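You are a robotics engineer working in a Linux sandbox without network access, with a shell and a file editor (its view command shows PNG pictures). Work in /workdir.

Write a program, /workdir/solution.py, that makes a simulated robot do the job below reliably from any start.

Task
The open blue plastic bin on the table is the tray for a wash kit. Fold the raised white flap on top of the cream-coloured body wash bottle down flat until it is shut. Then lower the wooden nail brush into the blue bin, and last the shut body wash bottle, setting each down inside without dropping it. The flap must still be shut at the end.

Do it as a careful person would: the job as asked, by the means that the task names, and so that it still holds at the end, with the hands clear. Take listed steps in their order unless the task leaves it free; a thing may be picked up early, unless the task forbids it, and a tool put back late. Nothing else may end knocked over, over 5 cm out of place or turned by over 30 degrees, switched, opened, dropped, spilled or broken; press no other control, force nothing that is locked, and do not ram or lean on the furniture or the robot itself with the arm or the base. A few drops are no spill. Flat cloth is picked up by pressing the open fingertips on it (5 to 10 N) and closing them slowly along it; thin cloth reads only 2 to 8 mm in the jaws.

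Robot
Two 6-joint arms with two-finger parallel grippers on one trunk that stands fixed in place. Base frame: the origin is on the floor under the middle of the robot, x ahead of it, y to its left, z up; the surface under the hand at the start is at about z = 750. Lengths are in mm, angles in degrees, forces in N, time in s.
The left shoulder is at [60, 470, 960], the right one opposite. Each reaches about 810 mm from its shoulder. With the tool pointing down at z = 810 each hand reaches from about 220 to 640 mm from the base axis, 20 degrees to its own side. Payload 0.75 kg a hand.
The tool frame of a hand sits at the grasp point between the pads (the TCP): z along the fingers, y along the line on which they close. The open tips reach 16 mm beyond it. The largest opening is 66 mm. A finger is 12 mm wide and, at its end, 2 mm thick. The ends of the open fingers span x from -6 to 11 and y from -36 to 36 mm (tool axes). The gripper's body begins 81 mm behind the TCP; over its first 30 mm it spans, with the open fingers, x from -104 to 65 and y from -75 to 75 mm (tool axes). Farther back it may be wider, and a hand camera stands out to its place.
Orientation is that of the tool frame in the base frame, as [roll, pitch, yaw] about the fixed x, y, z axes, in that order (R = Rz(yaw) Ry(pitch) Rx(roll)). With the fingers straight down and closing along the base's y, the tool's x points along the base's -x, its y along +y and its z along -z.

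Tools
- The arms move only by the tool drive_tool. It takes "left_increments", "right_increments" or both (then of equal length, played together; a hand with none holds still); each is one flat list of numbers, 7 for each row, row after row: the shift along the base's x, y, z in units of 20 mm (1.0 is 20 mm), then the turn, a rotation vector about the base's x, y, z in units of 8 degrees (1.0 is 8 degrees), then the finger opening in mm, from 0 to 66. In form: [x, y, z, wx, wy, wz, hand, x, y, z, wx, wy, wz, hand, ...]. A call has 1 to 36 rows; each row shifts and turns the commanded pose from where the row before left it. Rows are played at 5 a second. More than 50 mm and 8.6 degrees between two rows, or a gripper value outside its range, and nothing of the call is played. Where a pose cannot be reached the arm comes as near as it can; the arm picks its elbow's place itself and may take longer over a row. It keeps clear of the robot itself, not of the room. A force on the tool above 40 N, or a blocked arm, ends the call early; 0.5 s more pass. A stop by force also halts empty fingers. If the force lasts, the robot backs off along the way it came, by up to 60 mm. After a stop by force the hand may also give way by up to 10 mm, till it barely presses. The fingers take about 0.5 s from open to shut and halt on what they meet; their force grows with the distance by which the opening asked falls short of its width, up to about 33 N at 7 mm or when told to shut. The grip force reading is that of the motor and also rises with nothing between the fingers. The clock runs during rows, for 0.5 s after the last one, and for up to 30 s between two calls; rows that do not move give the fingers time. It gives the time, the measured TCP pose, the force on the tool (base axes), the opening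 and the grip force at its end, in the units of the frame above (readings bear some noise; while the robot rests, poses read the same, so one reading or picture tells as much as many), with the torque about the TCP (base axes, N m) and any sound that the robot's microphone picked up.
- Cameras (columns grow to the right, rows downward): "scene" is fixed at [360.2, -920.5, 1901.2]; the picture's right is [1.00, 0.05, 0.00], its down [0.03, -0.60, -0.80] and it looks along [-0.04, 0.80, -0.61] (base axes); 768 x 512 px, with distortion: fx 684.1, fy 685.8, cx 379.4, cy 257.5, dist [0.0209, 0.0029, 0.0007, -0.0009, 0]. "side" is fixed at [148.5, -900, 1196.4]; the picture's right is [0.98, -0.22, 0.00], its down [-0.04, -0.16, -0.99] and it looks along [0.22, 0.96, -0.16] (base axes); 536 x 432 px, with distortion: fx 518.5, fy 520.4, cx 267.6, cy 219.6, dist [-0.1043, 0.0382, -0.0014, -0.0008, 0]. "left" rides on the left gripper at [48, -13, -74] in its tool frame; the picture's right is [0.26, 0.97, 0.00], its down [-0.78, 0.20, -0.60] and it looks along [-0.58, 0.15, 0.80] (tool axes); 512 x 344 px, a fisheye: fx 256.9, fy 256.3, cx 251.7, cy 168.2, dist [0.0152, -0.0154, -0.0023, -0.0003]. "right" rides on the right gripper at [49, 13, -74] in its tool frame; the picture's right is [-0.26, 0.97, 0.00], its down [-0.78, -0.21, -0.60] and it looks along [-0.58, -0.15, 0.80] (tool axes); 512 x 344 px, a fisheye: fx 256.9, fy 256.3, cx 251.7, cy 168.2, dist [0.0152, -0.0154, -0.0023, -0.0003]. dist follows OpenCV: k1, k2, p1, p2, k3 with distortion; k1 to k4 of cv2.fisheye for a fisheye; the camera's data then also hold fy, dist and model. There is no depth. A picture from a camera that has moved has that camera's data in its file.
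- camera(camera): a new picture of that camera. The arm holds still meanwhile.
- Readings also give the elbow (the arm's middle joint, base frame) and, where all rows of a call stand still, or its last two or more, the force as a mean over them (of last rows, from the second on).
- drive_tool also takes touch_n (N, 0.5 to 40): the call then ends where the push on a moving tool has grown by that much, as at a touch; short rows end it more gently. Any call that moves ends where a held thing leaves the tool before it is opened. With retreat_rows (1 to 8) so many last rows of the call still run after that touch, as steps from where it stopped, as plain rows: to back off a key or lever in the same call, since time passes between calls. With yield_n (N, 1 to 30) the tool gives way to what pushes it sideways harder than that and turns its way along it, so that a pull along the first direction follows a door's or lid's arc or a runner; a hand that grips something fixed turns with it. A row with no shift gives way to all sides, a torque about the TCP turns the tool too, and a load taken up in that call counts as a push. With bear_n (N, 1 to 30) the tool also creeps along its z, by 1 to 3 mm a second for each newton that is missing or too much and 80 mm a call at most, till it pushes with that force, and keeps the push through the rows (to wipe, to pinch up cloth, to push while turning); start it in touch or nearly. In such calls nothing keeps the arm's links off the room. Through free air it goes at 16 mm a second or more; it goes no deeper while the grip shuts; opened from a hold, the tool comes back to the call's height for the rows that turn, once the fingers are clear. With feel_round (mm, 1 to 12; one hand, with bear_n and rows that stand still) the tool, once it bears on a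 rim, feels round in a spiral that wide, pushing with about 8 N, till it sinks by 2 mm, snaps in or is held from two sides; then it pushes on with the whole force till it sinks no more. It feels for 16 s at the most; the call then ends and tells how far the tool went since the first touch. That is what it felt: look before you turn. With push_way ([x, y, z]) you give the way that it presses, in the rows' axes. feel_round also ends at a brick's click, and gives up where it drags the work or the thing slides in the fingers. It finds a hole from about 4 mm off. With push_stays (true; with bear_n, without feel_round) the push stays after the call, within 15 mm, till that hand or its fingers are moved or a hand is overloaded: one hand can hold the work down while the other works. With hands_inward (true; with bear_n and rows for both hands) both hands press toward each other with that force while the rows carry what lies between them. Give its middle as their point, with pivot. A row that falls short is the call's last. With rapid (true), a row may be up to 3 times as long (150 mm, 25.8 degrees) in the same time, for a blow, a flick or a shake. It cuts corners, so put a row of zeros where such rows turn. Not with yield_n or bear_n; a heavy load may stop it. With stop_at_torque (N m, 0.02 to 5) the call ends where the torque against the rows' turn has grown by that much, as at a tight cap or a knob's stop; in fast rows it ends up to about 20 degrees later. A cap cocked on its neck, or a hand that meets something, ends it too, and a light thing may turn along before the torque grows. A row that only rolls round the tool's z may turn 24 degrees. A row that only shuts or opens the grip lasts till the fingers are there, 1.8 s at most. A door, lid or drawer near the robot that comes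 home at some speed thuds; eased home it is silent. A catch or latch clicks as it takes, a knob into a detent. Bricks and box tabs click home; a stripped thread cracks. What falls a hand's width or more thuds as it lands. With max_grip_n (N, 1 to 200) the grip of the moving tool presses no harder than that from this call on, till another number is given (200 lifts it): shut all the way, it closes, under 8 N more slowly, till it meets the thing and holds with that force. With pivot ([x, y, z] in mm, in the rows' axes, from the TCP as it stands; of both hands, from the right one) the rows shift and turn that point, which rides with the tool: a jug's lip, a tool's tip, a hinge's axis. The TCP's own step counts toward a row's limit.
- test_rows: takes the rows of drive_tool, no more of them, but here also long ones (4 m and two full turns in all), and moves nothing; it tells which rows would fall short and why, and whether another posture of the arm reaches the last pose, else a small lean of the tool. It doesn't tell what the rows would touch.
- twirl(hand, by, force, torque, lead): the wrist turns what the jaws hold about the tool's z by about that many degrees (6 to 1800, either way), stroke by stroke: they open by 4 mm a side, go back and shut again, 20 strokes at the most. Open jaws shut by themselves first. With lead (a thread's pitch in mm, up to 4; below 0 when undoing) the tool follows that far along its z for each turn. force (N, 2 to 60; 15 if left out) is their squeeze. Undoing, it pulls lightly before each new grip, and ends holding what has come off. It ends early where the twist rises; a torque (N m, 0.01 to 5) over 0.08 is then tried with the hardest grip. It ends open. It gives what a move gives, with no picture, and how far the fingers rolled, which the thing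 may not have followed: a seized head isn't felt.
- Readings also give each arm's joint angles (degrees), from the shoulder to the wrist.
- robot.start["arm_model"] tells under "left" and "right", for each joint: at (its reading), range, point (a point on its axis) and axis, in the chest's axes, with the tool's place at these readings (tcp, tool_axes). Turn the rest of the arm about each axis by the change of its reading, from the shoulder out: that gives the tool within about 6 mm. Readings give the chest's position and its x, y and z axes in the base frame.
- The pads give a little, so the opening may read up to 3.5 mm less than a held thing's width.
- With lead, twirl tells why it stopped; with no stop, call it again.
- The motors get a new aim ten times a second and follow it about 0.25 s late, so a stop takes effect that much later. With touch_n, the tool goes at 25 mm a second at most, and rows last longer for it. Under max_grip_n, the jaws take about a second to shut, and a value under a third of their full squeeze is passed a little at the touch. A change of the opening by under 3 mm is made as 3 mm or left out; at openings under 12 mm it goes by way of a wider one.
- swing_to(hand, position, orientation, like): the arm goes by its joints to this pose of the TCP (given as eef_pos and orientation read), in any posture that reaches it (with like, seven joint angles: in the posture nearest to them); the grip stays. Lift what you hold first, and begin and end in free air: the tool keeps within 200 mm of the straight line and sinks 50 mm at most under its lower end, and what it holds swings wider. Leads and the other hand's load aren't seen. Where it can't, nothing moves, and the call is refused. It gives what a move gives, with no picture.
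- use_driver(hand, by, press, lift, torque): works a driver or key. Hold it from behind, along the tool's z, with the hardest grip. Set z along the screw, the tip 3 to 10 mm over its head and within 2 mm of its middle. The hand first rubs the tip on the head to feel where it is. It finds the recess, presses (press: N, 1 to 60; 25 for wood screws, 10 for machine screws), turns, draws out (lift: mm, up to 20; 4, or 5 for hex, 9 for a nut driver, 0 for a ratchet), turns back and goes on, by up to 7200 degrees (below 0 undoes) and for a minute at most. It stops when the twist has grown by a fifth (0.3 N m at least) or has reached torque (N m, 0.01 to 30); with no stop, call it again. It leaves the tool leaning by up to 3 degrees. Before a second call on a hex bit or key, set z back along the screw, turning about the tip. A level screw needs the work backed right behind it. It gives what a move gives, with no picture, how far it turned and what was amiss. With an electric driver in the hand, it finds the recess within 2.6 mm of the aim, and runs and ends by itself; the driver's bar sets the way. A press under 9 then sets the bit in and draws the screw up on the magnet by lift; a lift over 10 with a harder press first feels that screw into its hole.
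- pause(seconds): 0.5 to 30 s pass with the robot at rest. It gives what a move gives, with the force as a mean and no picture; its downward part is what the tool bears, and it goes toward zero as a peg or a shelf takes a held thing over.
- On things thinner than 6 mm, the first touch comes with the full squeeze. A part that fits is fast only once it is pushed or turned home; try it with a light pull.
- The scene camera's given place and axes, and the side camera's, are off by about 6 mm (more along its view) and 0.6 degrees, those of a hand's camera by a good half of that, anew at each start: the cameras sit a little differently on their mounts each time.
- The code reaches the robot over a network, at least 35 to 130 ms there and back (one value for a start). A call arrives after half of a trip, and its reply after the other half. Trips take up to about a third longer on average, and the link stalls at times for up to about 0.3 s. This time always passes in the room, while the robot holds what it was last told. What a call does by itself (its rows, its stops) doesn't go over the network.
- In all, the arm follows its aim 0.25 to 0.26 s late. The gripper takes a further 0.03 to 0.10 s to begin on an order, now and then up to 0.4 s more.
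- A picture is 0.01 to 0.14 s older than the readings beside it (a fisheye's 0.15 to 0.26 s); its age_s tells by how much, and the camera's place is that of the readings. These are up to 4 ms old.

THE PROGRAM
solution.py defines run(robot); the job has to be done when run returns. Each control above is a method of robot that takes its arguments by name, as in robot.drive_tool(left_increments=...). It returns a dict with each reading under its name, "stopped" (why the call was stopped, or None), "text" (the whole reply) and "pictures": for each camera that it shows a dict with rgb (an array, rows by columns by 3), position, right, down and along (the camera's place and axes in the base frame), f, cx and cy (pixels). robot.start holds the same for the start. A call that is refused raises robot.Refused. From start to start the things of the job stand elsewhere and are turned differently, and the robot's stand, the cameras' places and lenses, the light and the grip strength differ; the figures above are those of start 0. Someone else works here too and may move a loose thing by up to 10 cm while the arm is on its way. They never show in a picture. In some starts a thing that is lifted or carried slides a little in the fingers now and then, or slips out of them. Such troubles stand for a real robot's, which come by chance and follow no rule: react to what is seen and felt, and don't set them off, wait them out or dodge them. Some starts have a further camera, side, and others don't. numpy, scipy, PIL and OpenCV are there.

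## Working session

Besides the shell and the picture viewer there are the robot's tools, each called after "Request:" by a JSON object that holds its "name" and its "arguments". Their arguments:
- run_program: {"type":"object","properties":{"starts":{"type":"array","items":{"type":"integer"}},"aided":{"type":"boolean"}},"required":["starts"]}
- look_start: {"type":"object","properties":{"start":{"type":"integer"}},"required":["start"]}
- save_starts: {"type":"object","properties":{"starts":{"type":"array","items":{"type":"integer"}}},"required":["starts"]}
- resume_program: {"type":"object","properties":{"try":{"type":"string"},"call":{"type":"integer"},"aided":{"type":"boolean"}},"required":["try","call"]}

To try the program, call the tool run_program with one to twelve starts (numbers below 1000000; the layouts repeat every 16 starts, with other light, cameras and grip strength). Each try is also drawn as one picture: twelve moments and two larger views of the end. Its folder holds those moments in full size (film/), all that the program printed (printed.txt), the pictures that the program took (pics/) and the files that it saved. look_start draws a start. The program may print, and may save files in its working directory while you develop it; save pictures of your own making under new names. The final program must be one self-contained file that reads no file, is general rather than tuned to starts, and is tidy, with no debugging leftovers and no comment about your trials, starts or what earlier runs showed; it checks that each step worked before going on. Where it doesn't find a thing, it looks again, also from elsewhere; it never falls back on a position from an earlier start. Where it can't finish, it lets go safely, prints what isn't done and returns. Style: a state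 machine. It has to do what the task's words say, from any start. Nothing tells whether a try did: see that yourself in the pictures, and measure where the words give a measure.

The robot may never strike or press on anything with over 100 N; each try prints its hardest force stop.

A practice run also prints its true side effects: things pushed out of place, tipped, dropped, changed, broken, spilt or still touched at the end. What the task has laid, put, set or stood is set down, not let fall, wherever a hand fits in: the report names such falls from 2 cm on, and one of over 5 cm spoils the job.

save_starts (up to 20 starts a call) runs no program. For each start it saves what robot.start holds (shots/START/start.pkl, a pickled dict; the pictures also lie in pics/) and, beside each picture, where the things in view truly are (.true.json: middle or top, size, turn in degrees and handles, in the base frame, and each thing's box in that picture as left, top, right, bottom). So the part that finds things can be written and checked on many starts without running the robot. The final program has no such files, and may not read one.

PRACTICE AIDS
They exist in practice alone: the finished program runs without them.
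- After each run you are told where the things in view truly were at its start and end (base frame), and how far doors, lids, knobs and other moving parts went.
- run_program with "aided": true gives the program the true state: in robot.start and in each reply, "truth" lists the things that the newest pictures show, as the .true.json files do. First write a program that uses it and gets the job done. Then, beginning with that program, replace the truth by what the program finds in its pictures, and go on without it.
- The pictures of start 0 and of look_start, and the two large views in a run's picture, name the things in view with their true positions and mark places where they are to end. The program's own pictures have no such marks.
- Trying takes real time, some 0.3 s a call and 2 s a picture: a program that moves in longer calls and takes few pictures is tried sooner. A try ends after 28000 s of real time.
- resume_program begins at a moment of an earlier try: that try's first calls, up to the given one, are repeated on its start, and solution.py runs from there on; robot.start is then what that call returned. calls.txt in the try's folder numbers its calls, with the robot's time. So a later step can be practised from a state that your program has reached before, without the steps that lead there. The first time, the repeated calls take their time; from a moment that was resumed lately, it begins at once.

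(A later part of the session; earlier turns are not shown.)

```bash
cd /workdir; ls; ls dev; wc -l dev/p*.py solution.py; cat dev/build.py; cat dev/sab.txt
```

```text
dev
pics
runs
shots
solution.py
start0
X.pkl
__pycache__
an1.py
an2.py
an3.py
an4.py
an5.py
an6.py
an7.py
build.py
calib.py
calib2.py
chk.py
crop.py
data.py
dbg.py
ed.py
fing.pkl
kin0.py
lg.sh
lib.py
mont.py
old_p2.py
old_p3.py
ov0.py
ov1.py
ov2.py
p1_geom.py
p2_models.py
p3_fit.py
p4_arm.py
p5_plan.py
p6_job.py
sab.txt
show.py
t1.py
t10.py
t2.py
t3.py
t4.py
t5.py
t6.py
t7.py
t8.py
t9.py
xlib.py
    92 dev/p1_geom.py
   155 dev/p2_models.py
   290 dev/p3_fit.py
   281 dev/p4_arm.py
   333 dev/p5_plan.py
   454 dev/p6_job.py
  1679 solution.py
  3284 total
import glob,sys
s=''.join(open(f).read() for f in sorted(glob.glob('/workdir/dev/p[0-6]_*.py')))
if len(sys.argv)>1: s+=open('/workdir/dev/dbg.py').read().replace('__SAB__',open('/workdir/dev/sab.txt').read().strip() if sys.argv[1]=='sab' else '{}')
open('/workdir/solution.py','w').write(s)
compile(s,'solution.py','exec'); print(len(s.splitlines()),'lines')
{(300,105):[('brush',130,np.array([-40.,-40,0]),[75,0,0]),('bottle',90,np.array([100.,-40,0]),[0,-28,0])],(271,132):[('brush',200,np.array([-60.,60,0]),[-60,0,0]),('bottle',90,np.array([140.,-60,0]),[0,28,0])],(273,68):[('brush',200,np.array([-120.,-40,0]),[-85,0,0]),('bottle',110,np.array([90.,0,0]),[0,-28,0])],(235,217):[('brush',220,np.array([0.,40,0]),[85,0,0]),('bottle',100,np.array([120.,-100,0]),[25,0,0])]}
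```

```bash
cd /workdir/dev; cat p6_job.py
```

```text
# ---------------------------------------------------------------- the job

RAISED_FLAP, NEARLY_FLAT = 110.0, 22.0
SURE, PLAUSIBLE = 0.45, 0.22  # scores of a fit
RELAY_COST = 8.0  # what it counts to set a thing down on its way and take it anew
MOST_SETBACKS = 14


class State(Enum):
    DECIDE = auto()
    SEARCH = auto()
    FOLD = auto()
    PRESS = auto()
    PICK = auto()
    PLACE = auto()
    INSPECT = auto()
    RECOVER = auto()
    END = auto()


class Job:
    """The state machine. Each state's method does one step, checks it, and returns the next state."""

    def __init__(self, robot):
        self.robot = robot
        self.arms = [Arm(robot, side) for side in SHOULDERS]
        self.arm = None
        self.room_views = {name: View(picture) for name, picture in robot.start["pictures"].items()
                           if name not in SHOULDERS}
        self.view = None
        self.things, self.lost, self.visited = {}, {}, []
        self.latched = False
        self.unchecked = None  # the thing that has been set into the bin but not yet seen there
        self.target = self.transfer = self.grip = self.drop = None
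        self.relayed = set()
        self.setbacks = 0

    def run(self):
        steps = {State.DECIDE: self.decide, State.SEARCH: self.search, State.FOLD: self.fold, State.PRESS: self.press,
                 State.PICK: self.pick, State.PLACE: self.place, State.INSPECT: self.inspect, State.RECOVER: self.recover}
        state = State.DECIDE
        while state is not State.END:
            try:
                state = steps[state]()
            except (Setback, self.robot.Refused) as trouble:
                print(f"{state.name.lower()}: {trouble}")
                if isinstance(trouble, Slipped):
                    self.forget(self.target, self.arm.position)
                self.setbacks += 1
                state = State.RECOVER if self.setbacks <= MOST_SETBACKS + 2 else State.END
        self.report()

    def report(self):
        undone = [] if self.latched else ["the flap is not known to be shut"]
        undone += [f"the {name} is not in the bin" for name in ("brush", "bottle") if not self.stowed(name)]
        print("Not done: " + "; ".join(undone) if undone else "The flap is shut, and brush and bottle are in the bin.")

    # ---- what is known

    def others(self, name):
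        return [thing for thing in self.things.values() if thing.name != name]

    def stowed(self, name):
        return name in self.things and "bin" in self.things and inside_bin(self.things["bin"], self.things[name].foot)

    def forget(self, name, near=None):
        """Mark a thing as lost, to be sought first near its last place or the given one."""
        if name in self.things:
            thing = self.things.pop(name)
            self.lost[name] = thing if near is None else replace(thing, foot=np.array([*near[:2], TABLE_Z]))

    def models(self, name):
        """The ways in which the named thing may be found."""
        model = self.things.get(name) or self.lost.get(name) or Thing(name, TABLE_Z * UP, flap=RAISED_FLAP * (name == "bottle"))
        models = [model]
        if name in self.lost and name not in self.things:
            models = [replace(model, rest=rest) for rest in ["upright"] + FALLEN_RESTS[name]]
        if name == "bottle" and not self.latched and model.flap < 100:
            return models + [replace(model, rest="upright", flap=RAISED_FLAP)]
        return [guise for model in models for guise in model.guises()] if name == "brush" else models

    def note(self, fit):
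        """Take over a fit from the working hand's camera; tells how far the thing is from where it was thought."""
        thing, known = fit.thing, self.things.get(fit.thing.name) or self.lost.get(fit.thing.name)
        if known and (thing.name == "brush" or thing.name == "bottle" and thing.rest == "upright" and thing.flap < 40):
            thing = replace(thing, yaw=known.yaw + wrap(thing.yaw - known.yaw, 180))
        if known and thing.name == "bin":
            turned = wrap(thing.yaw - known.yaw, 180)
            for content in self.others("bin"):
                if inside_bin(known, content.foot):
                    self.things[content.name] = replace(content, yaw=content.yaw + turned,
                                                        foot=thing.foot + spin(turned) @ (content.foot - known.foot))
        if thing.name == "bottle" and thing.flap > NEARLY_FLAT:
            self.latched = False
        shift = np.linalg.norm(thing.foot - known.foot) if known else np.inf
        if shift > 20:
            self.visited.append(thing)
        self.things[thing.name] = thing
        self.arm.learn(fit)
        return shift

    # ---- looking

    def use(self, arm):
        """Make this the working arm, once the other one is out of the way. With None, both arms make way."""
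        for other in self.arms:
            if other is not arm:
                other.park()
        self.arm = arm

    def survey(self):
        """Take new pictures of the room, with both arms out of the way."""
        self.use(None)
        self.room_views = {name: View(self.robot.camera(camera=name)["pictures"][name]) for name in self.room_views}

    def sight(self, expected, trust):
        """The best fit of a thing in a new picture of the working hand's camera."""
        self.view = self.arm.view()
        return self.identify(expected, trust)

    def identify(self, expected, trust):
        """The best fit of a thing in the latest picture. A fit within trust mm of the expected place counts more."""
        name, view = expected.name, copy.copy(self.view)
        for other in self.others(name):
            if not (self.arm.load and other.name == self.target):
                view.hide([as_read(view, view.guess(other), part) for part in screens(other, expected, view.position)], 3)
        if name != "bin" and "bin" in self.things and inside_bin(self.things["bin"], expected.foot):
            view.shade(name, [as_read(view, view.guess(expected), part) for part in self.things["bin"].parts()])
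        fit = best_of(track(view, guise) for guise in expected.guises())
        rivals = [] if self.arm.load else find(view, self.models(name), expected.foot, 140)[:1]
        if fit.score < SURE:
            rivals += [track(view, replace(expected, foot=expected.foot + offset)) for offset in oval(25, 25, 0, count=6)]
        if rivals and best_of(rivals).score > fit.score + 0.03:
            fit = best_of(rivals + [track(view, guise) for guise in best_of(rivals).thing.guises()])
        if name == "bin":
            reverse = track(view, replace(fit.thing, yaw=wrap(fit.thing.yaw + 180)))
            fit = reverse if reverse.score > fit.score + 0.02 * (name in self.things) else fit
            if fit.score > SURE and fit.shown > 0.6:
                fit = self.untwist(view, fit)
        as_expected = np.linalg.norm(fit.thing.foot - expected.foot) < trust and not self.arm.load
        return replace(fit, score=fit.score + 0.17 * as_expected)

    def untwist(self, view, fit):
        """Find once how far the hand is turned about the vertical, from the bin's yaw as the fixed cameras see it."""
        if self.arm.waist_lean[2]:
            return fit
        room = best_of(track(other, fit.thing) for other in self.room_views.values())
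        twist = wrap(room.thing.yaw - fit.thing.yaw)
        if room.score < SURE or abs(twist) > 11:
            return fit
        self.arm.waist_lean = self.arm.waist_lean + twist * UP
        foot = view.pivot + spin(twist) @ (fit.thing.foot - view.pivot)
        lean = turn_of(spin(twist) @ turn(fit.lean))
        return refine(view, Fit(replace(fit.thing, foot=foot, yaw=room.thing.yaw), lean, fit.rise), FINE)

    def look_from_afar(self, thing, trust, margin, wish, lowest=FREE_HEIGHT, over_point=None, also=()):
        """The fit of a thing where it should be, sought from new angles until it shows well; or None."""
        room = Room([], self.visited + [thing] * (trust > 0))
        for attempt, swing in enumerate((0, 40, -40)):
            pose = look_pose(self.arm, [thing, *also], room, margin + 20 * attempt, lowest, spin(swing) @ wish, over_point)
            self.arm.travel(*pose, lowest, tolerance=15.0)
            fit = self.sight(thing, trust)
            if fit.score > SURE and fit.shown > (0.2 if self.arm.load else 0.5):
                return fit
            if fit.score > PLAUSIBLE + 0.1 and np.linalg.norm(fit.thing.foot - thing.foot) > trust:
                thing, trust = fit.thing, 0.0
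            elif fit.score < PLAUSIBLE and (attempt or not trust):
                break
        return None

    def revisit(self, name, wish, **options):
        """Look at a known thing again, and once more if it has moved; tells whether it was seen at rest."""
        for _ in range(3):
            fit = self.look_from_afar(self.things[name], 25.0, 0 if self.arm.load else 12, wish, **options)
            if not fit:
                break
            if self.note(fit) < 20:
                return True
        return False

    def confirm(self, name, wish, **options):
        if not self.revisit(name, wish, **options):
            self.forget(name)
            raise Setback(f"the {name} is not where it was")

    def unmoved(self, thing):
        """Whether a fixed camera shows the thing just as it did before."""
        for name, before in self.room_views.items():
            old, new = track(before, thing), track(View(self.robot.camera(camera=name)["pictures"][name]), thing)
            if min(old.score, new.score) > SURE - 0.1 and np.linalg.norm(new.thing.foot - old.thing.foot) < 8:
                return np.linalg.norm(new.thing.foot - thing.foot) < 45
        return False

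    def look_closely(self, name):
        """Look from where the hand is; tells how far the thing is from where it was thought."""
        fit = self.sight(self.things[name], 15.0)
        if fit.score < SURE:
            self.forget(name)
            raise Setback(f"the {name} does not show from close by")
        return self.note(fit)

    def line_up(self, name, pose_for):
        """Go to a pose near the thing, and follow it until a picture shows it where it was thought."""
        for _ in range(4):
            before = self.things[name]
            position, rotation = pose_for(before)
            if np.linalg.norm((position - self.arm.position)[:2]) < 25 and self.arm.position[2] < position[2] + 40:
                self.arm.move(position, rotation, 4.0)
            else:
                self.arm.travel(position, rotation, FREE_HEIGHT)
            shift = self.look_closely(name)
            if shift > 25 or abs(self.things[name].flap - before.flap) > 25:
                raise Setback(f"the {name} is not as it was")
            if shift < 6:
                return
        raise Setback(f"the {name} does not keep its place")

    def leads(self, name):
        """Fits of the named thing that are worth a closer look: its last place, then what the cameras suggest."""
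        if name in self.lost:
            yield Fit(self.lost[name], np.zeros(3))
        if self.setbacks:
            self.survey()
        fits = [fit for view in self.room_views.values() for fit in find(view, self.models(name), (450, 0), 700)]
        yield from (fit for fit in best_apart(fits)[:3] if fit.score > PLAUSIBLE)
        for arm in self.arms:
            for inward, pitch in ((50, 10), (50, 35), (80, 25), (15, 10), (15, 35)):
                self.use(arm)
                bearing = -np.sign(arm.shoulder[1]) * inward
                position = arm.shoulder + spin(bearing) @ [220 + inward + 2 * pitch, 0, 130]
                arm.travel(position, attitude(bearing, pitch), FREE_HEIGHT, 20.0)
                yield from (fit for fit in find(arm.view(), self.models(name), (450, 0), 700)[:1] if fit.score > PLAUSIBLE + 0.1)

    # ---- states

    def decide(self):
        if self.setbacks > MOST_SETBACKS:
            self.use(None)
            return State.END
        self.target = next((name for name in ("bottle", "bin", "brush") if name not in self.things), None)
        if self.target:
            return State.SEARCH
        if self.things["bottle"].flap > NEARLY_FLAT:
            return State.FOLD
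        if not self.latched:
            return State.PRESS
        if self.unchecked:
            return State.INSPECT
        self.target = next((name for name in ("brush", "bottle") if not self.stowed(name)), None)
        if self.target:
            return State.PICK
        self.use(None)
        return State.END

    def search(self):
        name = self.target
        for lead in self.leads(name):
            foot = lead.thing.foot
            self.use(min(self.arms, key=lambda arm: arm.distance(foot) - 60 * (arm is self.arm)))
            fit = self.look_from_afar(lead.thing, 45.0 * (lead.score > SURE), 45, attitude(self.arm.bearing(foot)))
            if fit:
                self.note(fit)
                return State.DECIDE
        if name != "bin" and name in self.lost and "bin" in self.things and inside_bin(self.things["bin"], self.lost[name].foot):
            print(f"The {name} was left in the bin and shows nowhere else.")
            self.things[name] = self.lost[name]
            return State.DECIDE
        self.setbacks += 4
        raise Setback(f"the {name} is not found")

    def take_stance(self):
        """Choose the arm and its stance for work on the flap."""
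        if self.things["bottle"].rest != "upright":
            raise Setback("the bottle has fallen over with its flap open")
        plans = {arm: plan_sweep(arm, self.things["bottle"], self.others("bottle")) for arm in self.arms}
        arm = min(plans, key=lambda arm: plans[arm][1] - (arm is self.arm))
        if plans[arm][1] > UNFIT:
            raise Setback("the flap is out of reach")
        self.use(arm)
        return arm, plans[arm][0]

    def fold(self):
        """Carry the flap over with one open finger, along the arc of its hinge, so that the bottle stays put."""
        arm, stance = self.take_stance()
        self.confirm("bottle", sweep_poses(self.things["bottle"], [90], stance)[0][1])

        def above_start(bottle):
            position, rotation = sweep_poses(bottle, [bottle.flap + 25], stance)[0]
            return arm.raised(position, rotation, bottle.foot[2] + 250), rotation

        self.line_up("bottle", above_start)
        bottle, clicks = self.things["bottle"], arm.clicks
        start, *arc = sweep_poses(bottle, np.linspace(bottle.flap + 25, 12, int(bottle.flap / 16) + 3), stance)
        arm.move(*start)
        for pose in arc:
            arm.follow([pose], 8.0)
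        arm.lift(bottle.foot[2] + 250)
        self.things["bottle"] = replace(bottle, flap=10.0)
        self.latched = arm.clicks > clicks
        self.look_closely("bottle")
        if self.things["bottle"].flap > NEARLY_FLAT:
            raise Setback("the flap is still up")
        return State.DECIDE

    def press(self):
        """Press the front of the flap down with the shut fingertips until it clicks."""
        arm, stance = self.take_stance()

        def above_flap(bottle, height=48):
            rotation = sweep_poses(bottle, [0], stance)[0][1]
            position = bottle.to_base([0, -11, FLAP_TOP]) - TIP_LENGTH * rotation[:, 2]
            return arm.raised(position, rotation, position[2] + height), rotation

        self.line_up("bottle", above_flap)
        arm.set_opening(0.0)
        arm.move(*above_flap(self.things["bottle"], 14), tolerance=2.0)
        clicks = arm.clicks
        pushed = arm.press_down(32.0, 42.0, lambda: arm.clicks > clicks)
        arm.shift((pushed + 20) * UP)
        arm.lift(self.things["bottle"].foot[2] + 250)
        arm.set_opening(WIDE_OPEN)
        self.latched = arm.clicks > clicks
        self.look_closely("bottle")
        self.latched |= pushed > 28 and self.things["bottle"].flap < 4
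        if not self.latched:
            raise Setback("the flap has not clicked shut")
        return State.DECIDE

    def plan_transfer(self):
        """Plan to take the target to the bin, or first to a spot from where that is easier."""
        thing, others, tray = self.things[self.target], self.others(self.target), self.things["bin"]
        *plan, cost = best_transfer(self.arms, thing, others, tray)
        worst = cost
        if cost > RELAY_COST + 6 and (cost > UNFIT or thing.name not in self.relayed):
            self.survey()
            for spot in bare_spots(self.room_views["scene"], list(self.things.values()), self.arms):
                for yaw in range(0, 180, 45):
                    site = replace(thing, foot=spot, yaw=yaw)
                    *first_leg, first = best_transfer(self.arms, thing, others, site)
                    second = best_transfer(self.arms, site, others, tray)[3]
                    if first + second + RELAY_COST < cost:
                        plan, cost, worst = first_leg, first + second + RELAY_COST, max(first, second)
        if worst > UNFIT:
            raise Setback(f"there is no way to bring the {thing.name} to the bin")
        self.transfer, self.grip, self.drop = plan

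    def pick(self):
        name = self.target
        self.plan_transfer()
        arm, site = self.transfer.arm, self.transfer.site
        self.use(arm)
        if site.name == "bin" and not arm.waist_lean[2]:
            self.confirm("bin", attitude(arm.bearing(site.foot)))
            site = self.things["bin"]
        before = self.things[name]
        self.confirm(name, one(self.transfer.pick_poses(self.grip[None]))[1])
        if np.linalg.norm(self.things[name].foot - before.foot) > 35:
            raise Setback(f"the {name} has moved")
        transfer = self.transfer = Transfer(arm, self.things[name], self.others(name), site)
        self.grip, self.drop, cost = transfer.plan()
        if cost > UNFIT:
            raise Setback(f"the {name} is out of this arm's reach")
        grips = self.grip[None]

        def approach(thing):
            transfer.thing = thing
            return one(transfer.approach_poses(grips))

        self.line_up(name, approach)
        transfer.thing = self.things[name]
        position, rotation = one(transfer.pick_poses(grips))
        arm.move(position - 22 * rotation[:, 2], rotation, 4.0)
        arm.move(position, rotation, 4.0)
        if self.look_closely(name) > 12:
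            raise Setback(f"the {name} has moved")
        transfer.thing = self.things[name]
        position, rotation = one(transfer.pick_poses(grips))
        if np.linalg.norm(position - arm.position) > 2:
            arm.move(position, rotation, 2.0)
        arm.set_opening(0.0)
        if not transfer.widths[0] < arm.width < transfer.widths[1]:
            raise Setback(f"the fingers have missed the {name}")
        arm.held_width = arm.width
        parts = replace(transfer.thing, foot=np.zeros(3), yaw=0.0).parts()
        arm.load = [transfer.in_hand(part, grips)[0] for part in parts]
        arm.lift(transfer.height)
        return State.PLACE

    def place(self):
        arm, name = self.arm, self.target
        if self.transfer.site.name == "bin":
            position, rotation = one(self.transfer.drop_poses(self.grip[None], self.drop[None]))
            if not (self.revisit("bin", rotation, lowest=self.transfer.height, over_point=position)
                    or self.unmoved(self.things["bin"])):
                self.forget("bin")
                raise Setback("the bin is not where it was")
            transfer = Transfer(arm, self.transfer.thing, self.others(name), self.things["bin"])
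            drop, cost = transfer.plan_drop(self.grip, self.drop)
            if cost > UNFIT:
                raise Setback(f"there is no room for the {name}")
            self.set_down(transfer, drop, 14.0)
            self.unchecked = name
        else:
            self.relayed.add(name)
            self.set_down(self.transfer, self.drop, 14.0)
        return State.DECIDE

    def set_down(self, transfer, drop, highest):
        """Lower the held thing until a support is felt, at most highest mm too early; then let go and draw back."""
        arm, name = self.arm, self.target
        position, rotation = one(transfer.drop_poses(self.grip[None], drop[None]))
        arm.travel(arm.raised(position, rotation, position[2] + 45), rotation, transfer.height, tolerance=4.0)
        arm.move(arm.raised(position, rotation, position[2] + 22), rotation, tolerance=3.0)
        pushed = arm.press_down(50.0, 5.0)
        if pushed < 5 or arm.position[2] > position[2] + highest:
            raise Setback(f"the {name} does not come to rest where it should")
        arm.shift(pushed * UP)
        arm.set_opening(WIDE_OPEN if name == "bottle" else min(arm.width + 20, WIDE_OPEN))
        self.things[name] = transfer.dropped(drop)
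        arm.lift(FREE_HEIGHT)
        arm.set_opening(WIDE_OPEN)

    def inspect(self):
        """See the thing that was last set into the bin rest there."""
        name, self.unchecked = self.unchecked, None
        for swing in (0, 70, -70):
            wish = attitude(self.arm.bearing(self.things["bin"].foot) + swing)
            self.confirm("bin", wish, also=[self.things[name]])
            fit = self.identify(self.things[name], 30.0)
            if fit.score > SURE:
                self.note(fit)
                return State.DECIDE
        self.forget(name)
        raise Setback(f"the {name} does not show in the bin")

    def recover(self):
        """Set back what the hand still holds, and bring it up into free air with open fingers."""
        arm = self.arm
        if arm:
            if arm.held_width:
                thing = self.transfer.thing
                back = Transfer(arm, thing, self.others(thing.name), thing)
                self.set_down(back, np.array([*back.middle[:2], 0, self.grip[3], 0]), np.inf)
            if arm.width > 10:
                arm.set_opening(min(arm.width + 20, WIDE_OPEN))
            arm.lift(FREE_HEIGHT)
            arm.set_opening(WIDE_OPEN)
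        return State.DECIDE


def run(robot):
    Job(robot).run()
```

```bash
cd /workdir/dev; cat p1_geom.py p2_models.py
```

```text
import copy
from dataclasses import dataclass, replace
from enum import Enum, auto

import cv2
import numpy as np
from scipy.spatial import ConvexHull
from scipy.spatial.transform import Rotation

UP = np.array([0.0, 0.0, 1.0])


def unit(v):
    v = np.asarray(v, float)
    return v / np.maximum(np.linalg.norm(v, axis=-1, keepdims=True), 1e-9)


def turn(rotvec):
    """Rotation matrix of a rotation vector in degrees."""
    return Rotation.from_rotvec(np.asarray(rotvec, float), degrees=True).as_matrix()


def turn_of(matrix):
    """Rotation vector, in degrees, of a rotation matrix."""
    return Rotation.from_matrix(matrix).as_rotvec(degrees=True)


def about(axis, angle):
    """Rotation matrices about a base axis (0, 1 or 2) for one angle in degrees or many."""
    cos, sin = np.cos(np.radians(angle)), np.sin(np.radians(angle))
    i, j = (axis + 1) % 3, (axis + 2) % 3
    matrix = np.zeros(np.shape(angle) + (3, 3))
    matrix[..., axis, axis] = 1
    matrix[..., i, i], matrix[..., i, j], matrix[..., j, i], matrix[..., j, j] = cos, -sin, sin, cos
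    return matrix


def spin(yaw):
    return about(2, yaw)


def wrap(angle, period=360.0):
    return (angle + period / 2) % period - period / 2


class Camera:
    """Lens model and pose of one picture; axes holds right, down and along as columns."""

    def __init__(self, picture):
        self.position = np.array(picture["position"], float)
        axes = np.column_stack([picture["right"], picture["down"], picture["along"]])
        self.axes = Rotation.from_matrix(axes).as_matrix()
        self.focal = np.array([picture["f"], picture.get("fy", picture["f"])], float)
        self.centre = np.array([picture["cx"], picture["cy"]], float)
        self.dist = np.zeros(5)
        given = np.array(picture.get("dist", []), float)
        self.dist[:len(given)] = given
        self.fisheye = picture.get("model") == "fisheye"

    def project(self, points):
        """Pixels of base-frame points; points outside the lens's field land far off."""
        p = (np.asarray(points, float) - self.position) @ self.axes
        k = self.dist
        if self.fisheye:
            r = np.maximum(np.hypot(p[..., 0], p[..., 1]), 1e-9)
            t = np.minimum(np.arctan2(r, p[..., 2]), 1.6)
            s = t * t
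            q = p[..., :2] * (t * (1 + s * (k[0] + s * (k[1] + s * (k[2] + s * k[3])))) / r)[..., None]
        else:
            q = p[..., :2] / np.maximum(p[..., 2:], 1.0)
            x, y = q[..., 0], q[..., 1]
            s = np.minimum(x * x + y * y, 1.5)
            g = 1 + s * (k[0] + s * (k[1] + s * k[4]))
            q = np.stack([x * g + 2 * k[2] * x * y + k[3] * (s + 2 * x * x),
                          y * g + 2 * k[3] * x * y + k[2] * (s + 2 * y * y)], -1)
        return np.clip(q * self.focal + self.centre, -4000, 4000)

    def rays(self, pixels):
        """Unit directions, in the base frame, through the given pixels."""
        pixels = np.asarray(pixels, float).reshape(-1, 1, 2)
        matrix = np.array([[self.focal[0], 0, self.centre[0]], [0, self.focal[1], self.centre[1]], [0, 0, 1]])
        if self.fisheye:
            q = cv2.fisheye.undistortPoints(pixels, matrix, self.dist[:4])
        else:
            q = cv2.undistortPoints(pixels, matrix, self.dist)
        q = q.reshape(-1, 2)
        return unit(np.column_stack([q, np.ones(len(q))]) @ self.axes.T)

    def on_level(self, pixels, z):
        """Where the rays through the pixels meet the level plane at height z."""
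        rays = self.rays(pixels)
        return self.position + rays * ((z - self.position[2]) / np.minimum(rays[:, 2], -1e-3))[:, None]


# ---------------------------------------------------------------- shapes of the things

TABLE_Z = 750.0

# Height, half width and half thickness of the bottle's body. The hinge lies on its +y side.
BOTTLE_PROFILE = [(0, 31, 18), (4, 34, 21), (24, 34.5, 21.3), (63, 30.8, 19.8), (95, 34, 21.4),
                  (120, 33.8, 21), (135, 26.7, 18.5), (157, 16.5, 16.5)]
CAP_RADIUS, CAP_BOTTOM, CAP_TOP, FLAP_TOP = 19.2, 157.0, 175.0, 185.5
HINGE = np.array([0.0, 19.0, 177.0])
BRUSH_HALF_LENGTH, BRUSH_HALF_WIDTH, WOOD_BOTTOM, BRUSH_HEIGHT = 47.2, 17.8, 14.0, 34.0
# The bin's length runs along its y; the cut-out end is at -y.
BIN_HALF_WIDTH, BIN_HALF_LENGTH, BIN_HEIGHT, BIN_LOW_END, BIN_LIP, BIN_FLOOR = 74.4, 117.2, 125.0, 66.0, 11.0, 4.0


def oval(half_x, half_y, z, power=2.0, count=28):
    t = np.linspace(0, 2 * np.pi, count, endpoint=False)
    c, s = np.cos(t), np.sin(t)
    return np.column_stack([half_x * np.sign(c) * np.abs(c) ** (2 / power),
                            half_y * np.sign(s) * np.abs(s) ** (2 / power), np.full(count, float(z))])


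def rounded_rectangle(half_x, half_y, radius, z):
    return np.array([[sx * (half_x - radius + radius * np.cos(t)), sy * (half_y - radius + radius * np.sin(t)), z]
                     for sx in (-1, 1) for sy in (-1, 1) for t in np.linspace(0, np.pi / 2, 5)])


def block(xs, ys, zs):
    return np.array([[x, y, z] for x in xs for y in ys for z in zs], float)


def swing_flap(points, angle):
    """Points of the shut flap, in the bottle's frame, once it stands open by the angle."""
    return (np.asarray(points, float) - HINGE) @ turn([-angle, 0, 0]).T + HINGE


def bottle_parts(flap):
    """Convex pieces of the bottle; the flap is the last one."""
    rings = [oval(a, b, z, 2.0 if a == b else 2.6) for z, a, b in BOTTLE_PROFILE]
    parts = [np.vstack(pair) for pair in zip(rings, rings[1:])]
    parts.append(np.vstack([oval(CAP_RADIUS, CAP_RADIUS, z) for z in (CAP_BOTTOM, CAP_TOP)]))
    lid = np.vstack([oval(CAP_RADIUS, CAP_RADIUS, z) for z in (CAP_TOP + 1, FLAP_TOP)])
    return parts + [swing_flap(lid, flap)]


def brush_parts():
    """The brush's wooden block; its dark bristles hardly show."""
    levels = ((2, WOOD_BOTTOM), (0, WOOD_BOTTOM + 2), (0, BRUSH_HEIGHT - 4.4), (1.3, BRUSH_HEIGHT - 1.3),
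              (4.4, BRUSH_HEIGHT))
    return [np.vstack([rounded_rectangle(BRUSH_HALF_LENGTH - inset, BRUSH_HALF_WIDTH - inset, 12 - inset, z)
                       for inset, z in levels])]


def bin_parts():
    """Convex pieces whose union has the bin's silhouette."""
    def ring(z):
        taper = 3.6 * (1 - z / BIN_HEIGHT)
        return rounded_rectangle(BIN_HALF_WIDTH - taper, BIN_HALF_LENGTH - taper, 3, z)

    shell = np.vstack([ring(0), ring(BIN_HEIGHT)])
    walls = [shell[shell[:, 1] > 0], shell[shell[:, 0] > 0], shell[shell[:, 0] < 0]]
    lips = [block((side * (BIN_HALF_WIDTH - BIN_LIP), side * (BIN_HALF_WIDTH - 3)),
                  (1 - BIN_HALF_LENGTH, 4 - BIN_HALF_LENGTH), (BIN_LOW_END, BIN_HEIGHT)) for side in (-1, 1)]
    return [np.vstack([ring(0), ring(BIN_LOW_END)])] + walls + lips


def bin_rim():
    """Points on the outer top edge of each wall, each with the edge's direction, clockwise from above."""
    corners = np.array([[-1, -1, 1], [-1, 1, 1], [1, 1, 1], [1, -1, 1]]) * [BIN_HALF_WIDTH, BIN_HALF_LENGTH, BIN_HEIGHT]
    low_end = np.array([[1, -1, 1], [-1, -1, 1]]) * [BIN_HALF_WIDTH - BIN_LIP, BIN_HALF_LENGTH - 1.7, BIN_LOW_END]
    return np.array([(a + (b - a) * share, unit(b - a)) for a, b in [*zip(corners, corners[1:]), low_end]
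                     for share in np.linspace(0.02, 0.98, 28)])


BIN_RIM = bin_rim()
RIGID_PARTS = {"brush": brush_parts(), "bin": bin_parts()}

# How a thing may rest: the turn from its own frame, and then the shift that lays it on its support.
RESTS = {
    "upright": (np.eye(3), np.zeros(3)),
    "lying": (np.roll(np.eye(3), 1, 0), np.array([-63.0, 0.0, 21.3])),
    "on its back": (turn([180, 0, 0]), np.array([0.0, 0.0, BRUSH_HEIGHT])),
    "on its side": (turn([90, 0, 0]), np.array([0.0, (WOOD_BOTTOM + BRUSH_HEIGHT) / 2, BRUSH_HALF_WIDTH])),
}
FALLEN_RESTS = {"bottle": ["lying"], "brush": ["on its back", "on its side"], "bin": []}


@dataclass
class Thing:
    """A thing resting at foot, the point of its support under its middle."""
    name: str
    foot: np.ndarray
    yaw: float = 0.0
    rest: str = "upright"
    flap: float = 0.0
    top_only: bool = False  # the brush's sides lie in shade and do not show

    def to_base(self, points):
        """Points given in the thing's own frame, in the base frame."""
        rotation, shift = RESTS[self.rest]
        return (np.asarray(points, float) @ rotation.T + shift) @ spin(self.yaw).T + self.foot

    def to_own(self, points):
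        rotation, shift = RESTS[self.rest]
        return ((np.asarray(points, float) - self.foot) @ spin(self.yaw) - shift) @ rotation

    def parts(self):
        own = bottle_parts(self.flap) if self.name == "bottle" else RIGID_PARTS[self.name]
        return [self.to_base(part) for part in own]

    def shown_parts(self):
        return [part[part[:, 2] > part[:, 2].max() - 5] if self.top_only else part for part in self.parts()]

    def guises(self):
        """The ways in which the thing may show at its next sight."""
        if self.name == "brush":
            return [replace(self, top_only=top_only) for top_only in (False, True)]
        if self.name == "bottle" and self.rest == "upright" and self.flap < 100:
            return [replace(self, flap=flap) for flap in {self.flap, 0.0, 35.0, 70.0, 100.0}]
        return [self]


def screens(other, thing, eye):
    """The parts of another thing that may hide the thing from the eye."""
    if other.name == "bin" and inside_bin(other, thing.foot):
        xs, ys = (-BIN_HALF_WIDTH, BIN_HALF_WIDTH), (-BIN_HALF_LENGTH, BIN_HALF_LENGTH)
        x, y, _ = other.to_own(eye)
        walls = [block([np.clip(x, *xs)], ys, (0, BIN_HEIGHT))] * int(abs(x) > xs[1])
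        walls += [block(xs, [np.clip(y, *ys)], (0, BIN_HEIGHT if y > 0 else BIN_LOW_END))] * int(abs(y) > ys[1])
        return [other.to_base(wall) for wall in walls]
    if thing.name == "bin" and inside_bin(thing, other.foot):
        return other.parts() if other.name == "bottle" else []
    return other.parts() if np.linalg.norm(other.foot - eye) < np.linalg.norm(thing.foot - eye) else []


def inside_bin(tray, point):
    return bool((np.abs(tray.to_own(point)[:2]) < [BIN_HALF_WIDTH - 8, BIN_HALF_LENGTH - 8]).all())


# Edges of the wide open fingers as the left hand's camera sees them, in the tool frame; mirrored for the right one.
FINGER_EDGES = np.array([[[-0.4, -33, 12], [-3.7, -33, -25]], [[-1.9, 33, 12], [-9.8, 33, -25]],
                         [[6, -33, 14.9], [0, -33, 14.5]], [[6, 33, 16.3], [0, 33, 16.2]],
                         [[9, -37.5, 13], [19, -39.3, -17]], [[9, 36.4, 13], [19, 33.9, -17]]])


def finger_hulls(opening):
    """The two fingers as convex point sets in the tool frame."""
    hulls = []
    for side in (-1, 1):
        slices = [block(xs, (side * (opening / 2 + inner), side * (opening / 2 + outer)), (z,))
                  for z, xs, inner, outer in ((16, (-4, 8), 0, 3), (-45, (-24, 27), 3, 27),
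                                              (-60, (-29, 31), 5, 28), (-78, (-22, 22), 7, 28))]
        hulls.append(np.vstack(slices))
    return hulls
```

```bash
cd /workdir/dev; cat p3_fit.py
```

```text
# ---------------------------------------------------------------- fitting shapes to pictures

FINE = (5, 4, 3, 3, 2, 2)  # how many pixels from the outline borders are sought, step by step


def ramp(value, zero, one):
    return np.clip((value - zero) / (one - zero), 0.0, 1.0)


def tints(image):
    """How red and how blue each pixel is beside its green."""
    logs = np.log(image + 8)
    return logs[..., ::2] - logs[..., 1:2]


def colour_match(image, cast, name):
    """How well each pixel's colour suits the named thing, from 0 to 1."""
    (red, blue), light = np.moveaxis(tints(image) - cast, -1, 0), image[..., 1]
    if name == "bin":
        return ramp(blue, 0.18, 0.38) * ramp(red, -0.05, -0.2)
    if name == "brush":
        return ramp(red, -0.04, 0.03) * ramp(red, 0.45, 0.33) * ramp(blue, -0.1, -0.22) * ramp(light, 50, 100)
    white = ramp(red, -0.3, -0.17) * ramp(red, 0.19, 0.09) * ramp(blue, -0.42, -0.28) * ramp(blue, 0.3, 0.16)
    cream = ramp(blue - red, 0.16, 0.02)
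    return white * (0.5 + 0.5 * cream) * ramp(light, 35, 85)


def sample(image, pixels):
    """Interpolated values of an image at a 2-D array of pixel positions."""
    pixels = pixels.astype(np.float32)
    return cv2.remap(image, pixels[..., 0], pixels[..., 1], cv2.INTER_LINEAR, borderMode=cv2.BORDER_CONSTANT)


def outline(parts, eye, count):
    """Points on the silhouette of a union of convex parts, their outward directions and parts."""
    ahead = unit(np.mean([unit(part - eye).mean(0) for part in parts], 0))
    across = unit(np.cross(ahead, np.eye(3)[np.argmin(np.abs(ahead))]))
    frame = np.column_stack([across, np.cross(ahead, across), ahead])

    def flat(points):
        local = unit(points - eye) @ frame
        return local[:, :2] / np.maximum(local[:, 2:], 0.05)

    loops = []
    for part in parts:
        loop = part[cv2.convexHull((flat(part) * 1000).astype(np.float32), returnPoints=False)[:, 0]]
        loop = np.vstack([loop, loop[:1]])
        loops.append((loop, flat(loop), np.linalg.norm(np.diff(unit(loop - eye), axis=0), axis=1)))
    rays = unit(np.vstack(parts) - eye)
    step = 2.8 * np.linalg.norm(np.ptp(rays, axis=0)) / count
    points, normals = [], []
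    for loop, _, lengths in loops:
        ends = np.r_[0, np.cumsum(lengths)]
        along = np.arange(step / 2, ends[-1], step)
        k = np.searchsorted(ends, along) - 1
        edge = loop[k + 1] - loop[k]
        here = loop[k] + edge * ((along - ends[k]) / lengths[k])[:, None]
        points.append(here)
        normals.append(unit(np.cross(edge, here - eye)))
    owners = np.repeat(np.arange(len(parts)), [len(p) for p in points])
    points, normals = np.vstack(points), np.vstack(normals)
    beyond = flat(points + 0.3 * normals)
    keep = np.ones(len(points), bool)
    for _, corners, _ in loops:
        edge = np.diff(corners, axis=0)
        gap = beyond[:, None] - corners[:-1]
        keep &= (edge[:, 0] * gap[..., 1] - edge[:, 1] * gap[..., 0] < 0).any(1)
    return points[keep], normals[keep], owners[keep]


class View(Camera):
    """A picture with its camera.

    A hand's camera is thought to be turned by lean (give or take doubt) about the pivot, and to be higher by rise.
    """

    def __init__(self, picture, pivot=None, lean=np.zeros(3), rise=0.0, doubt=0.3):
        super().__init__(picture)
        self.image = cv2.GaussianBlur(np.asarray(picture["rgb"], np.float32), (0, 0), 0.8)
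        self.clear = np.ones(self.image.shape[:2], np.float32)
        self.clear[:2] = self.clear[-2:] = self.clear[:, :2] = self.clear[:, -2:] = 0
        self.fixed = pivot is None
        self.pivot = self.position if self.fixed else pivot
        self.lean, self.rise, self.doubt = lean, rise, doubt
        self.least_share = 0.5  # so much of a thing's outline is expected to be in view
        self.matches = {}
        # A view of the whole room is about grey on average, which tells the camera's colour cast.
        self.cast = 0.7 * (np.median(tints(self.image), axis=(0, 1)) - [-0.09, 0.04]) if self.fixed else np.zeros(2)
        if self.fisheye:
            rows, columns = np.indices(self.clear.shape)
            self.clear[np.hypot(columns - self.centre[0], rows - self.centre[1]) > 1.02 * self.focal[0]] = 0

    def guess(self, thing):
        return Fit(thing, self.lean, self.rise)

    def silhouette(self, parts):
        mask = np.zeros(self.clear.shape, np.uint8)
        for part in parts:
            cv2.fillConvexPoly(mask, cv2.convexHull(np.round(self.project(part)).astype(np.int32)), 1)
        return mask

    def hide(self, parts, margin):
        """Mark the pixels covered by these parts as telling nothing."""
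        grown = cv2.dilate(self.silhouette(parts), np.ones((2 * margin + 1,) * 2, np.uint8))
        self.clear = self.clear * (grown == 0)

    def shade(self, name, parts):
        """In front of these parts of the blue bin, whatever is not blue suits the named thing, however dim it is."""
        not_blue = self.silhouette(parts) * ramp(tints(self.image)[..., 1], 0.3, 0.1)
        self.matches = {name: np.maximum(self.match(name), not_blue).astype(np.float32)}

    def match(self, name):
        if name not in self.matches:
            self.matches[name] = colour_match(self.image, self.cast, name).astype(np.float32)
        return self.matches[name]

    def edges(self, name, pixels, normals, reach):
        """Offset along each normal to the likeliest border of the thing, its evidence, and whether it is in view."""
        offsets = np.arange(-reach - 5, reach + 6.0)
        lines = pixels[:, None] + offsets[:, None] * normals[:, None]
        sideways = normals[:, None, ::-1] * [1, -1]
        colours = sum(sample(self.image, lines + k * sideways) for k in (-1, 0, 1)) / 3
        match, clear = sample(self.match(name), lines), sample(self.clear, lines)

        def at(array, shift):
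            return array[:, 5 + shift:len(offsets) - 5 + shift]

        def step(shift):
            return np.linalg.norm(at(colours, shift - 1) - at(colours, shift + 1), axis=-1)

        before, strength, after = step(-1), step(0), step(1)
        inside = np.maximum(at(match, -2), (at(match, -3) + at(match, -5)) / 2)
        outside = (at(match, 3) + at(match, 4)) / 2
        evidence = (strength >= before) * (strength > after) * strength / (strength + 18)
        # Where the bin's rim has a wall beyond it, its outer edge is the one that darkens outward.
        inner_edge = (name == "bin") * (at(colours, 1) > at(colours, -1))[..., 2]
        evidence *= (0.1 + 0.9 * inside) * (1 - (0.4 + 0.5 * inner_edge) * outside) * (at(clear, -3) * at(clear, 3) > 0.9)
        offsets = offsets[5:-5]
        best = np.argmax(evidence / (1 + (offsets / reach) ** 2), axis=1)
        pick = np.arange(len(best)), best
        fraction = 0.5 * (after - before)[pick] / np.maximum((2 * strength - before - after)[pick], 1e-3)
        seen = clear[:, reach + 2] * clear[:, reach + 8] > 0.9
        return offsets[best] + np.clip(fraction, -0.5, 0.5), evidence[pick] * seen, seen


@dataclass
class Fit:
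    """A thing as found in one view. The camera truly is turned by lean about its pivot and higher by rise."""
    thing: Thing
    lean: np.ndarray
    rise: float = 0.0
    score: float = 0.0
    shown: float = 0.0


def as_read(view, fit, points):
    """True points, moved to where the camera's given pose has to look for them."""
    return (points - view.pivot - fit.rise * UP) @ turn(fit.lean) + view.pivot


def trace(view, fit, reach):
    """The thing's expected outline in the view, with the borders found beside it."""
    thing, parts = fit.thing, fit.thing.shown_parts()
    eye = turn(fit.lean) @ (view.position - view.pivot) + view.pivot + fit.rise * UP
    points, outward, owners = outline(parts, eye, 150)
    on_flap = owners == len(parts) - 1
    if thing.name == "bin":
        # A wall seen edge-on mirrors the table, so its foot does not show; the rim always does.
        heights = points[:, 2] - thing.foot[2]
        on_rim = (np.abs(heights[:, None] - [BIN_LOW_END, BIN_HEIGHT]) < 0.1).any(1)
        keep = ~on_rim & ((heights > 3) | (np.abs(outward[:, 2]) > 0.13))
        points = np.vstack([points[keep], thing.to_base(BIN_RIM[:, 0])])
        across = unit(np.cross(BIN_RIM[:, 1] @ spin(thing.yaw).T, points[-len(BIN_RIM):] - eye))
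        outward, on_flap = np.vstack([outward[keep], across]), np.zeros(len(points), bool)
    pixels = view.project(as_read(view, fit, points))
    normals = unit(view.project(as_read(view, fit, points + 0.5 * outward)) - pixels)
    return (as_read(view, fit, points), pixels, normals, on_flap) + view.edges(thing.name, pixels, normals, reach)


def refine(view, fit, reaches):
    """Draw the outline onto the picture's borders by moving the thing and correcting the camera."""
    first_flap = fit.thing.flap
    flap_spread = 12.0 if fit.thing.name == "bottle" and fit.thing.rest == "upright" else 0.01
    # Unknowns: x, y, yaw, flap, the camera's lean about x and y, its rise, and glare that widens the outline.
    stiffness = 1 / np.array([100, 100, 60, flap_spread, view.doubt, view.doubt, 3.5, 0.3]) ** 2
    glare, degree = 0.0, np.pi / 180
    for reach in reaches:
        thing = fit.thing
        points, pixels, normals, on_flap, offsets, evidence, _ = trace(view, fit, reach)
        x_axis, y_axis = np.eye(3)[:2]
        motions = [x_axis, y_axis, degree * np.cross(UP, points - as_read(view, fit, thing.foot)),
                   degree * on_flap[:, None] * np.cross(points - as_read(view, fit, thing.to_base(HINGE)),
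                                                        spin(thing.yaw)[:, 0]),
                   degree * np.cross(points - view.pivot, x_axis), degree * np.cross(points - view.pivot, y_axis), -UP]
        slopes = [((view.project(points + 0.1 * motion) - pixels) * normals).sum(1) * 10 for motion in motions]
        jacobian = np.column_stack(slopes + [np.ones(len(points))])
        strain = np.array([0, 0, 0, thing.flap - first_flap, *(fit.lean - view.lean)[:2], fit.rise - view.rise, glare])
        change = np.zeros(8)
        for _ in range(4):
            misfit = (offsets - glare - jacobian @ change) / (0.4 * reach)
            weighted = jacobian.T * (evidence / (1 + misfit ** 2) ** 2 / (1 + (reach / 3) ** 2))
            change = np.linalg.solve(weighted @ jacobian + np.diag(stiffness),
                                     weighted @ (offsets - glare) - stiffness * strain)
        glare += change[7]
        moved = replace(thing, foot=thing.foot + [*change[:2], 0], yaw=wrap(thing.yaw + change[2]),
                        flap=float(np.clip(thing.flap + change[3], 0, 150)))
        fit = Fit(moved, fit.lean + [*change[4:6], 0], fit.rise + change[6])
    points, pixels, _, _, offsets, evidence, seen = trace(view, fit, 3)
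    fit.shown = float(seen.mean())
    agreement = (evidence * np.exp(-0.4 * (offsets - glare) ** 2)).sum() / max(seen.sum(), view.least_share * len(seen))
    inside = view.silhouette([as_read(view, fit, part) for part in fit.thing.shown_parts()]) * view.clear > 0
    fit.score = float(agreement * ramp(view.match(fit.thing.name)[inside].mean(), 0.15, 0.55)) if inside.any() else 0.0
    return fit


def likely_places(view, model, middle, half_size, count):
    """Places in a square round middle where the model would cover pixels of its colour, and little more."""
    cell, margin = 4.0, 48
    inner, outer = [], []
    for part in replace(model, foot=np.zeros(3), yaw=0.0).parts():
        centre = part.mean(0)
        spokes = (part - centre)[::max(1, len(part) // (8 if model.name == "bottle" else 24)) | 1]
        inner += [centre + spokes * 0.85, centre + spokes * 0.4]
        outer += [centre + spokes + gap * unit(spokes * [1, 1, 0]) for gap in (12, 30)]
    probes = np.vstack(inner + outer)
    weights = np.repeat([1.0, -0.5 if model.name == "bin" else -0.85], len(probes) // 2) * 2 / len(probes)
    levels = np.round(probes[:, 2] / 8).astype(int)
    size = int(2 * half_size / cell)
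    axis = (np.arange(size + 2 * margin) - margin) * cell - half_size
    grid = np.stack(np.meshgrid(middle[0] + axis, middle[1] + axis, [model.foot[2]], indexing="ij"), -1)[:, :, 0]
    support = view.match(model.name) * view.clear
    maps = {level: sample(support, view.project(as_read(view, view.guess(model), grid + 8 * level * UP)))
            for level in set(levels)}
    yaws = np.arange(0, 180 if model.name == "brush" else 360, 15)
    scores = np.zeros((len(yaws), size, size), np.float32)
    for score, yaw in zip(scores, yaws):
        cells = np.round((probes @ spin(yaw).T)[:, :2] / cell).astype(int) + margin
        for (i, j), level, weight in zip(cells, levels, weights.tolist()):
            score += weight * maps[level][i:i + size, j:j + size]
    grid = grid[margin:-margin, margin:-margin]
    best, places = scores.max(0) * in_work_area(grid), []
    floor = max(0.3 * best.max(), 0.05)
    while len(places) < count and best.max() > floor:
        i, j = np.unravel_index(np.argmax(best), best.shape)
        best[max(i - 10, 0):i + 11, max(j - 10, 0):j + 11] = 0
        places.append(replace(model, foot=grid[i, j], yaw=float(yaws[np.argmax(scores[:, i, j])])))
    return places


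def in_work_area(points):
    """Whether points lie in front of the robot and about within an arm's reach."""
    return (points[..., 0] > 120) & (np.hypot(points[..., 0] - 60, np.abs(points[..., 1]) - 470) < 900)


def find(view, models, middle, half_size):
    """Fits of the models in a square round middle, best first, each at another place."""
    rough = (7, 6, 4, 3) if view.fixed else (14, 10, 7, 5, 4)
    fits = [refine(view, view.guess(place), rough) for model in models
            for place in likely_places(view, model, middle, half_size, 10 if half_size > 200 else 3)]
    for thing in [fit.thing for fit in best_apart(fits)[:2]]:
        if thing.rest == "upright" and thing.name != "brush":
            for flap in {model.flap for model in models}:
                for extra in range(0, 360 if flap or thing.name == "bin" else 180, 45 if thing.name == "bottle" else 30):
                    turned = replace(thing, yaw=thing.yaw + extra, flap=flap)
                    fits.append(refine(view, view.guess(turned), (2 * rough[0],) + rough))
        elif thing.rest == "lying":
            turned = replace(thing, foot=thing.to_base([0, 0, 100]) * [1, 1, 0] + thing.foot * UP, yaw=thing.yaw + 180)
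            fits.append(refine(view, view.guess(turned), (2 * rough[0],) + rough))
    fits.sort(key=lambda fit: -fit.score)
    return best_apart([refine(view, fit, FINE) for fit in fits[:4] + best_apart(fits)[1:3]])


def best_of(fits):
    return max(fits, key=lambda fit: fit.score)


def best_apart(fits):
    """The fits, best first, without those that a better one stands close to."""
    kept = []
    for fit in sorted(fits, key=lambda fit: -fit.score):
        if all(np.linalg.norm(fit.thing.foot - other.thing.foot) > 50 for other in kept):
            kept.append(fit)
    return kept


def track(view, thing):
    """The fit of a thing that is thought to be about where it was."""
    return best_of(refine(view, view.guess(thing), reaches + FINE) for reaches in ((20, 14, 10, 7), (8,)))
```

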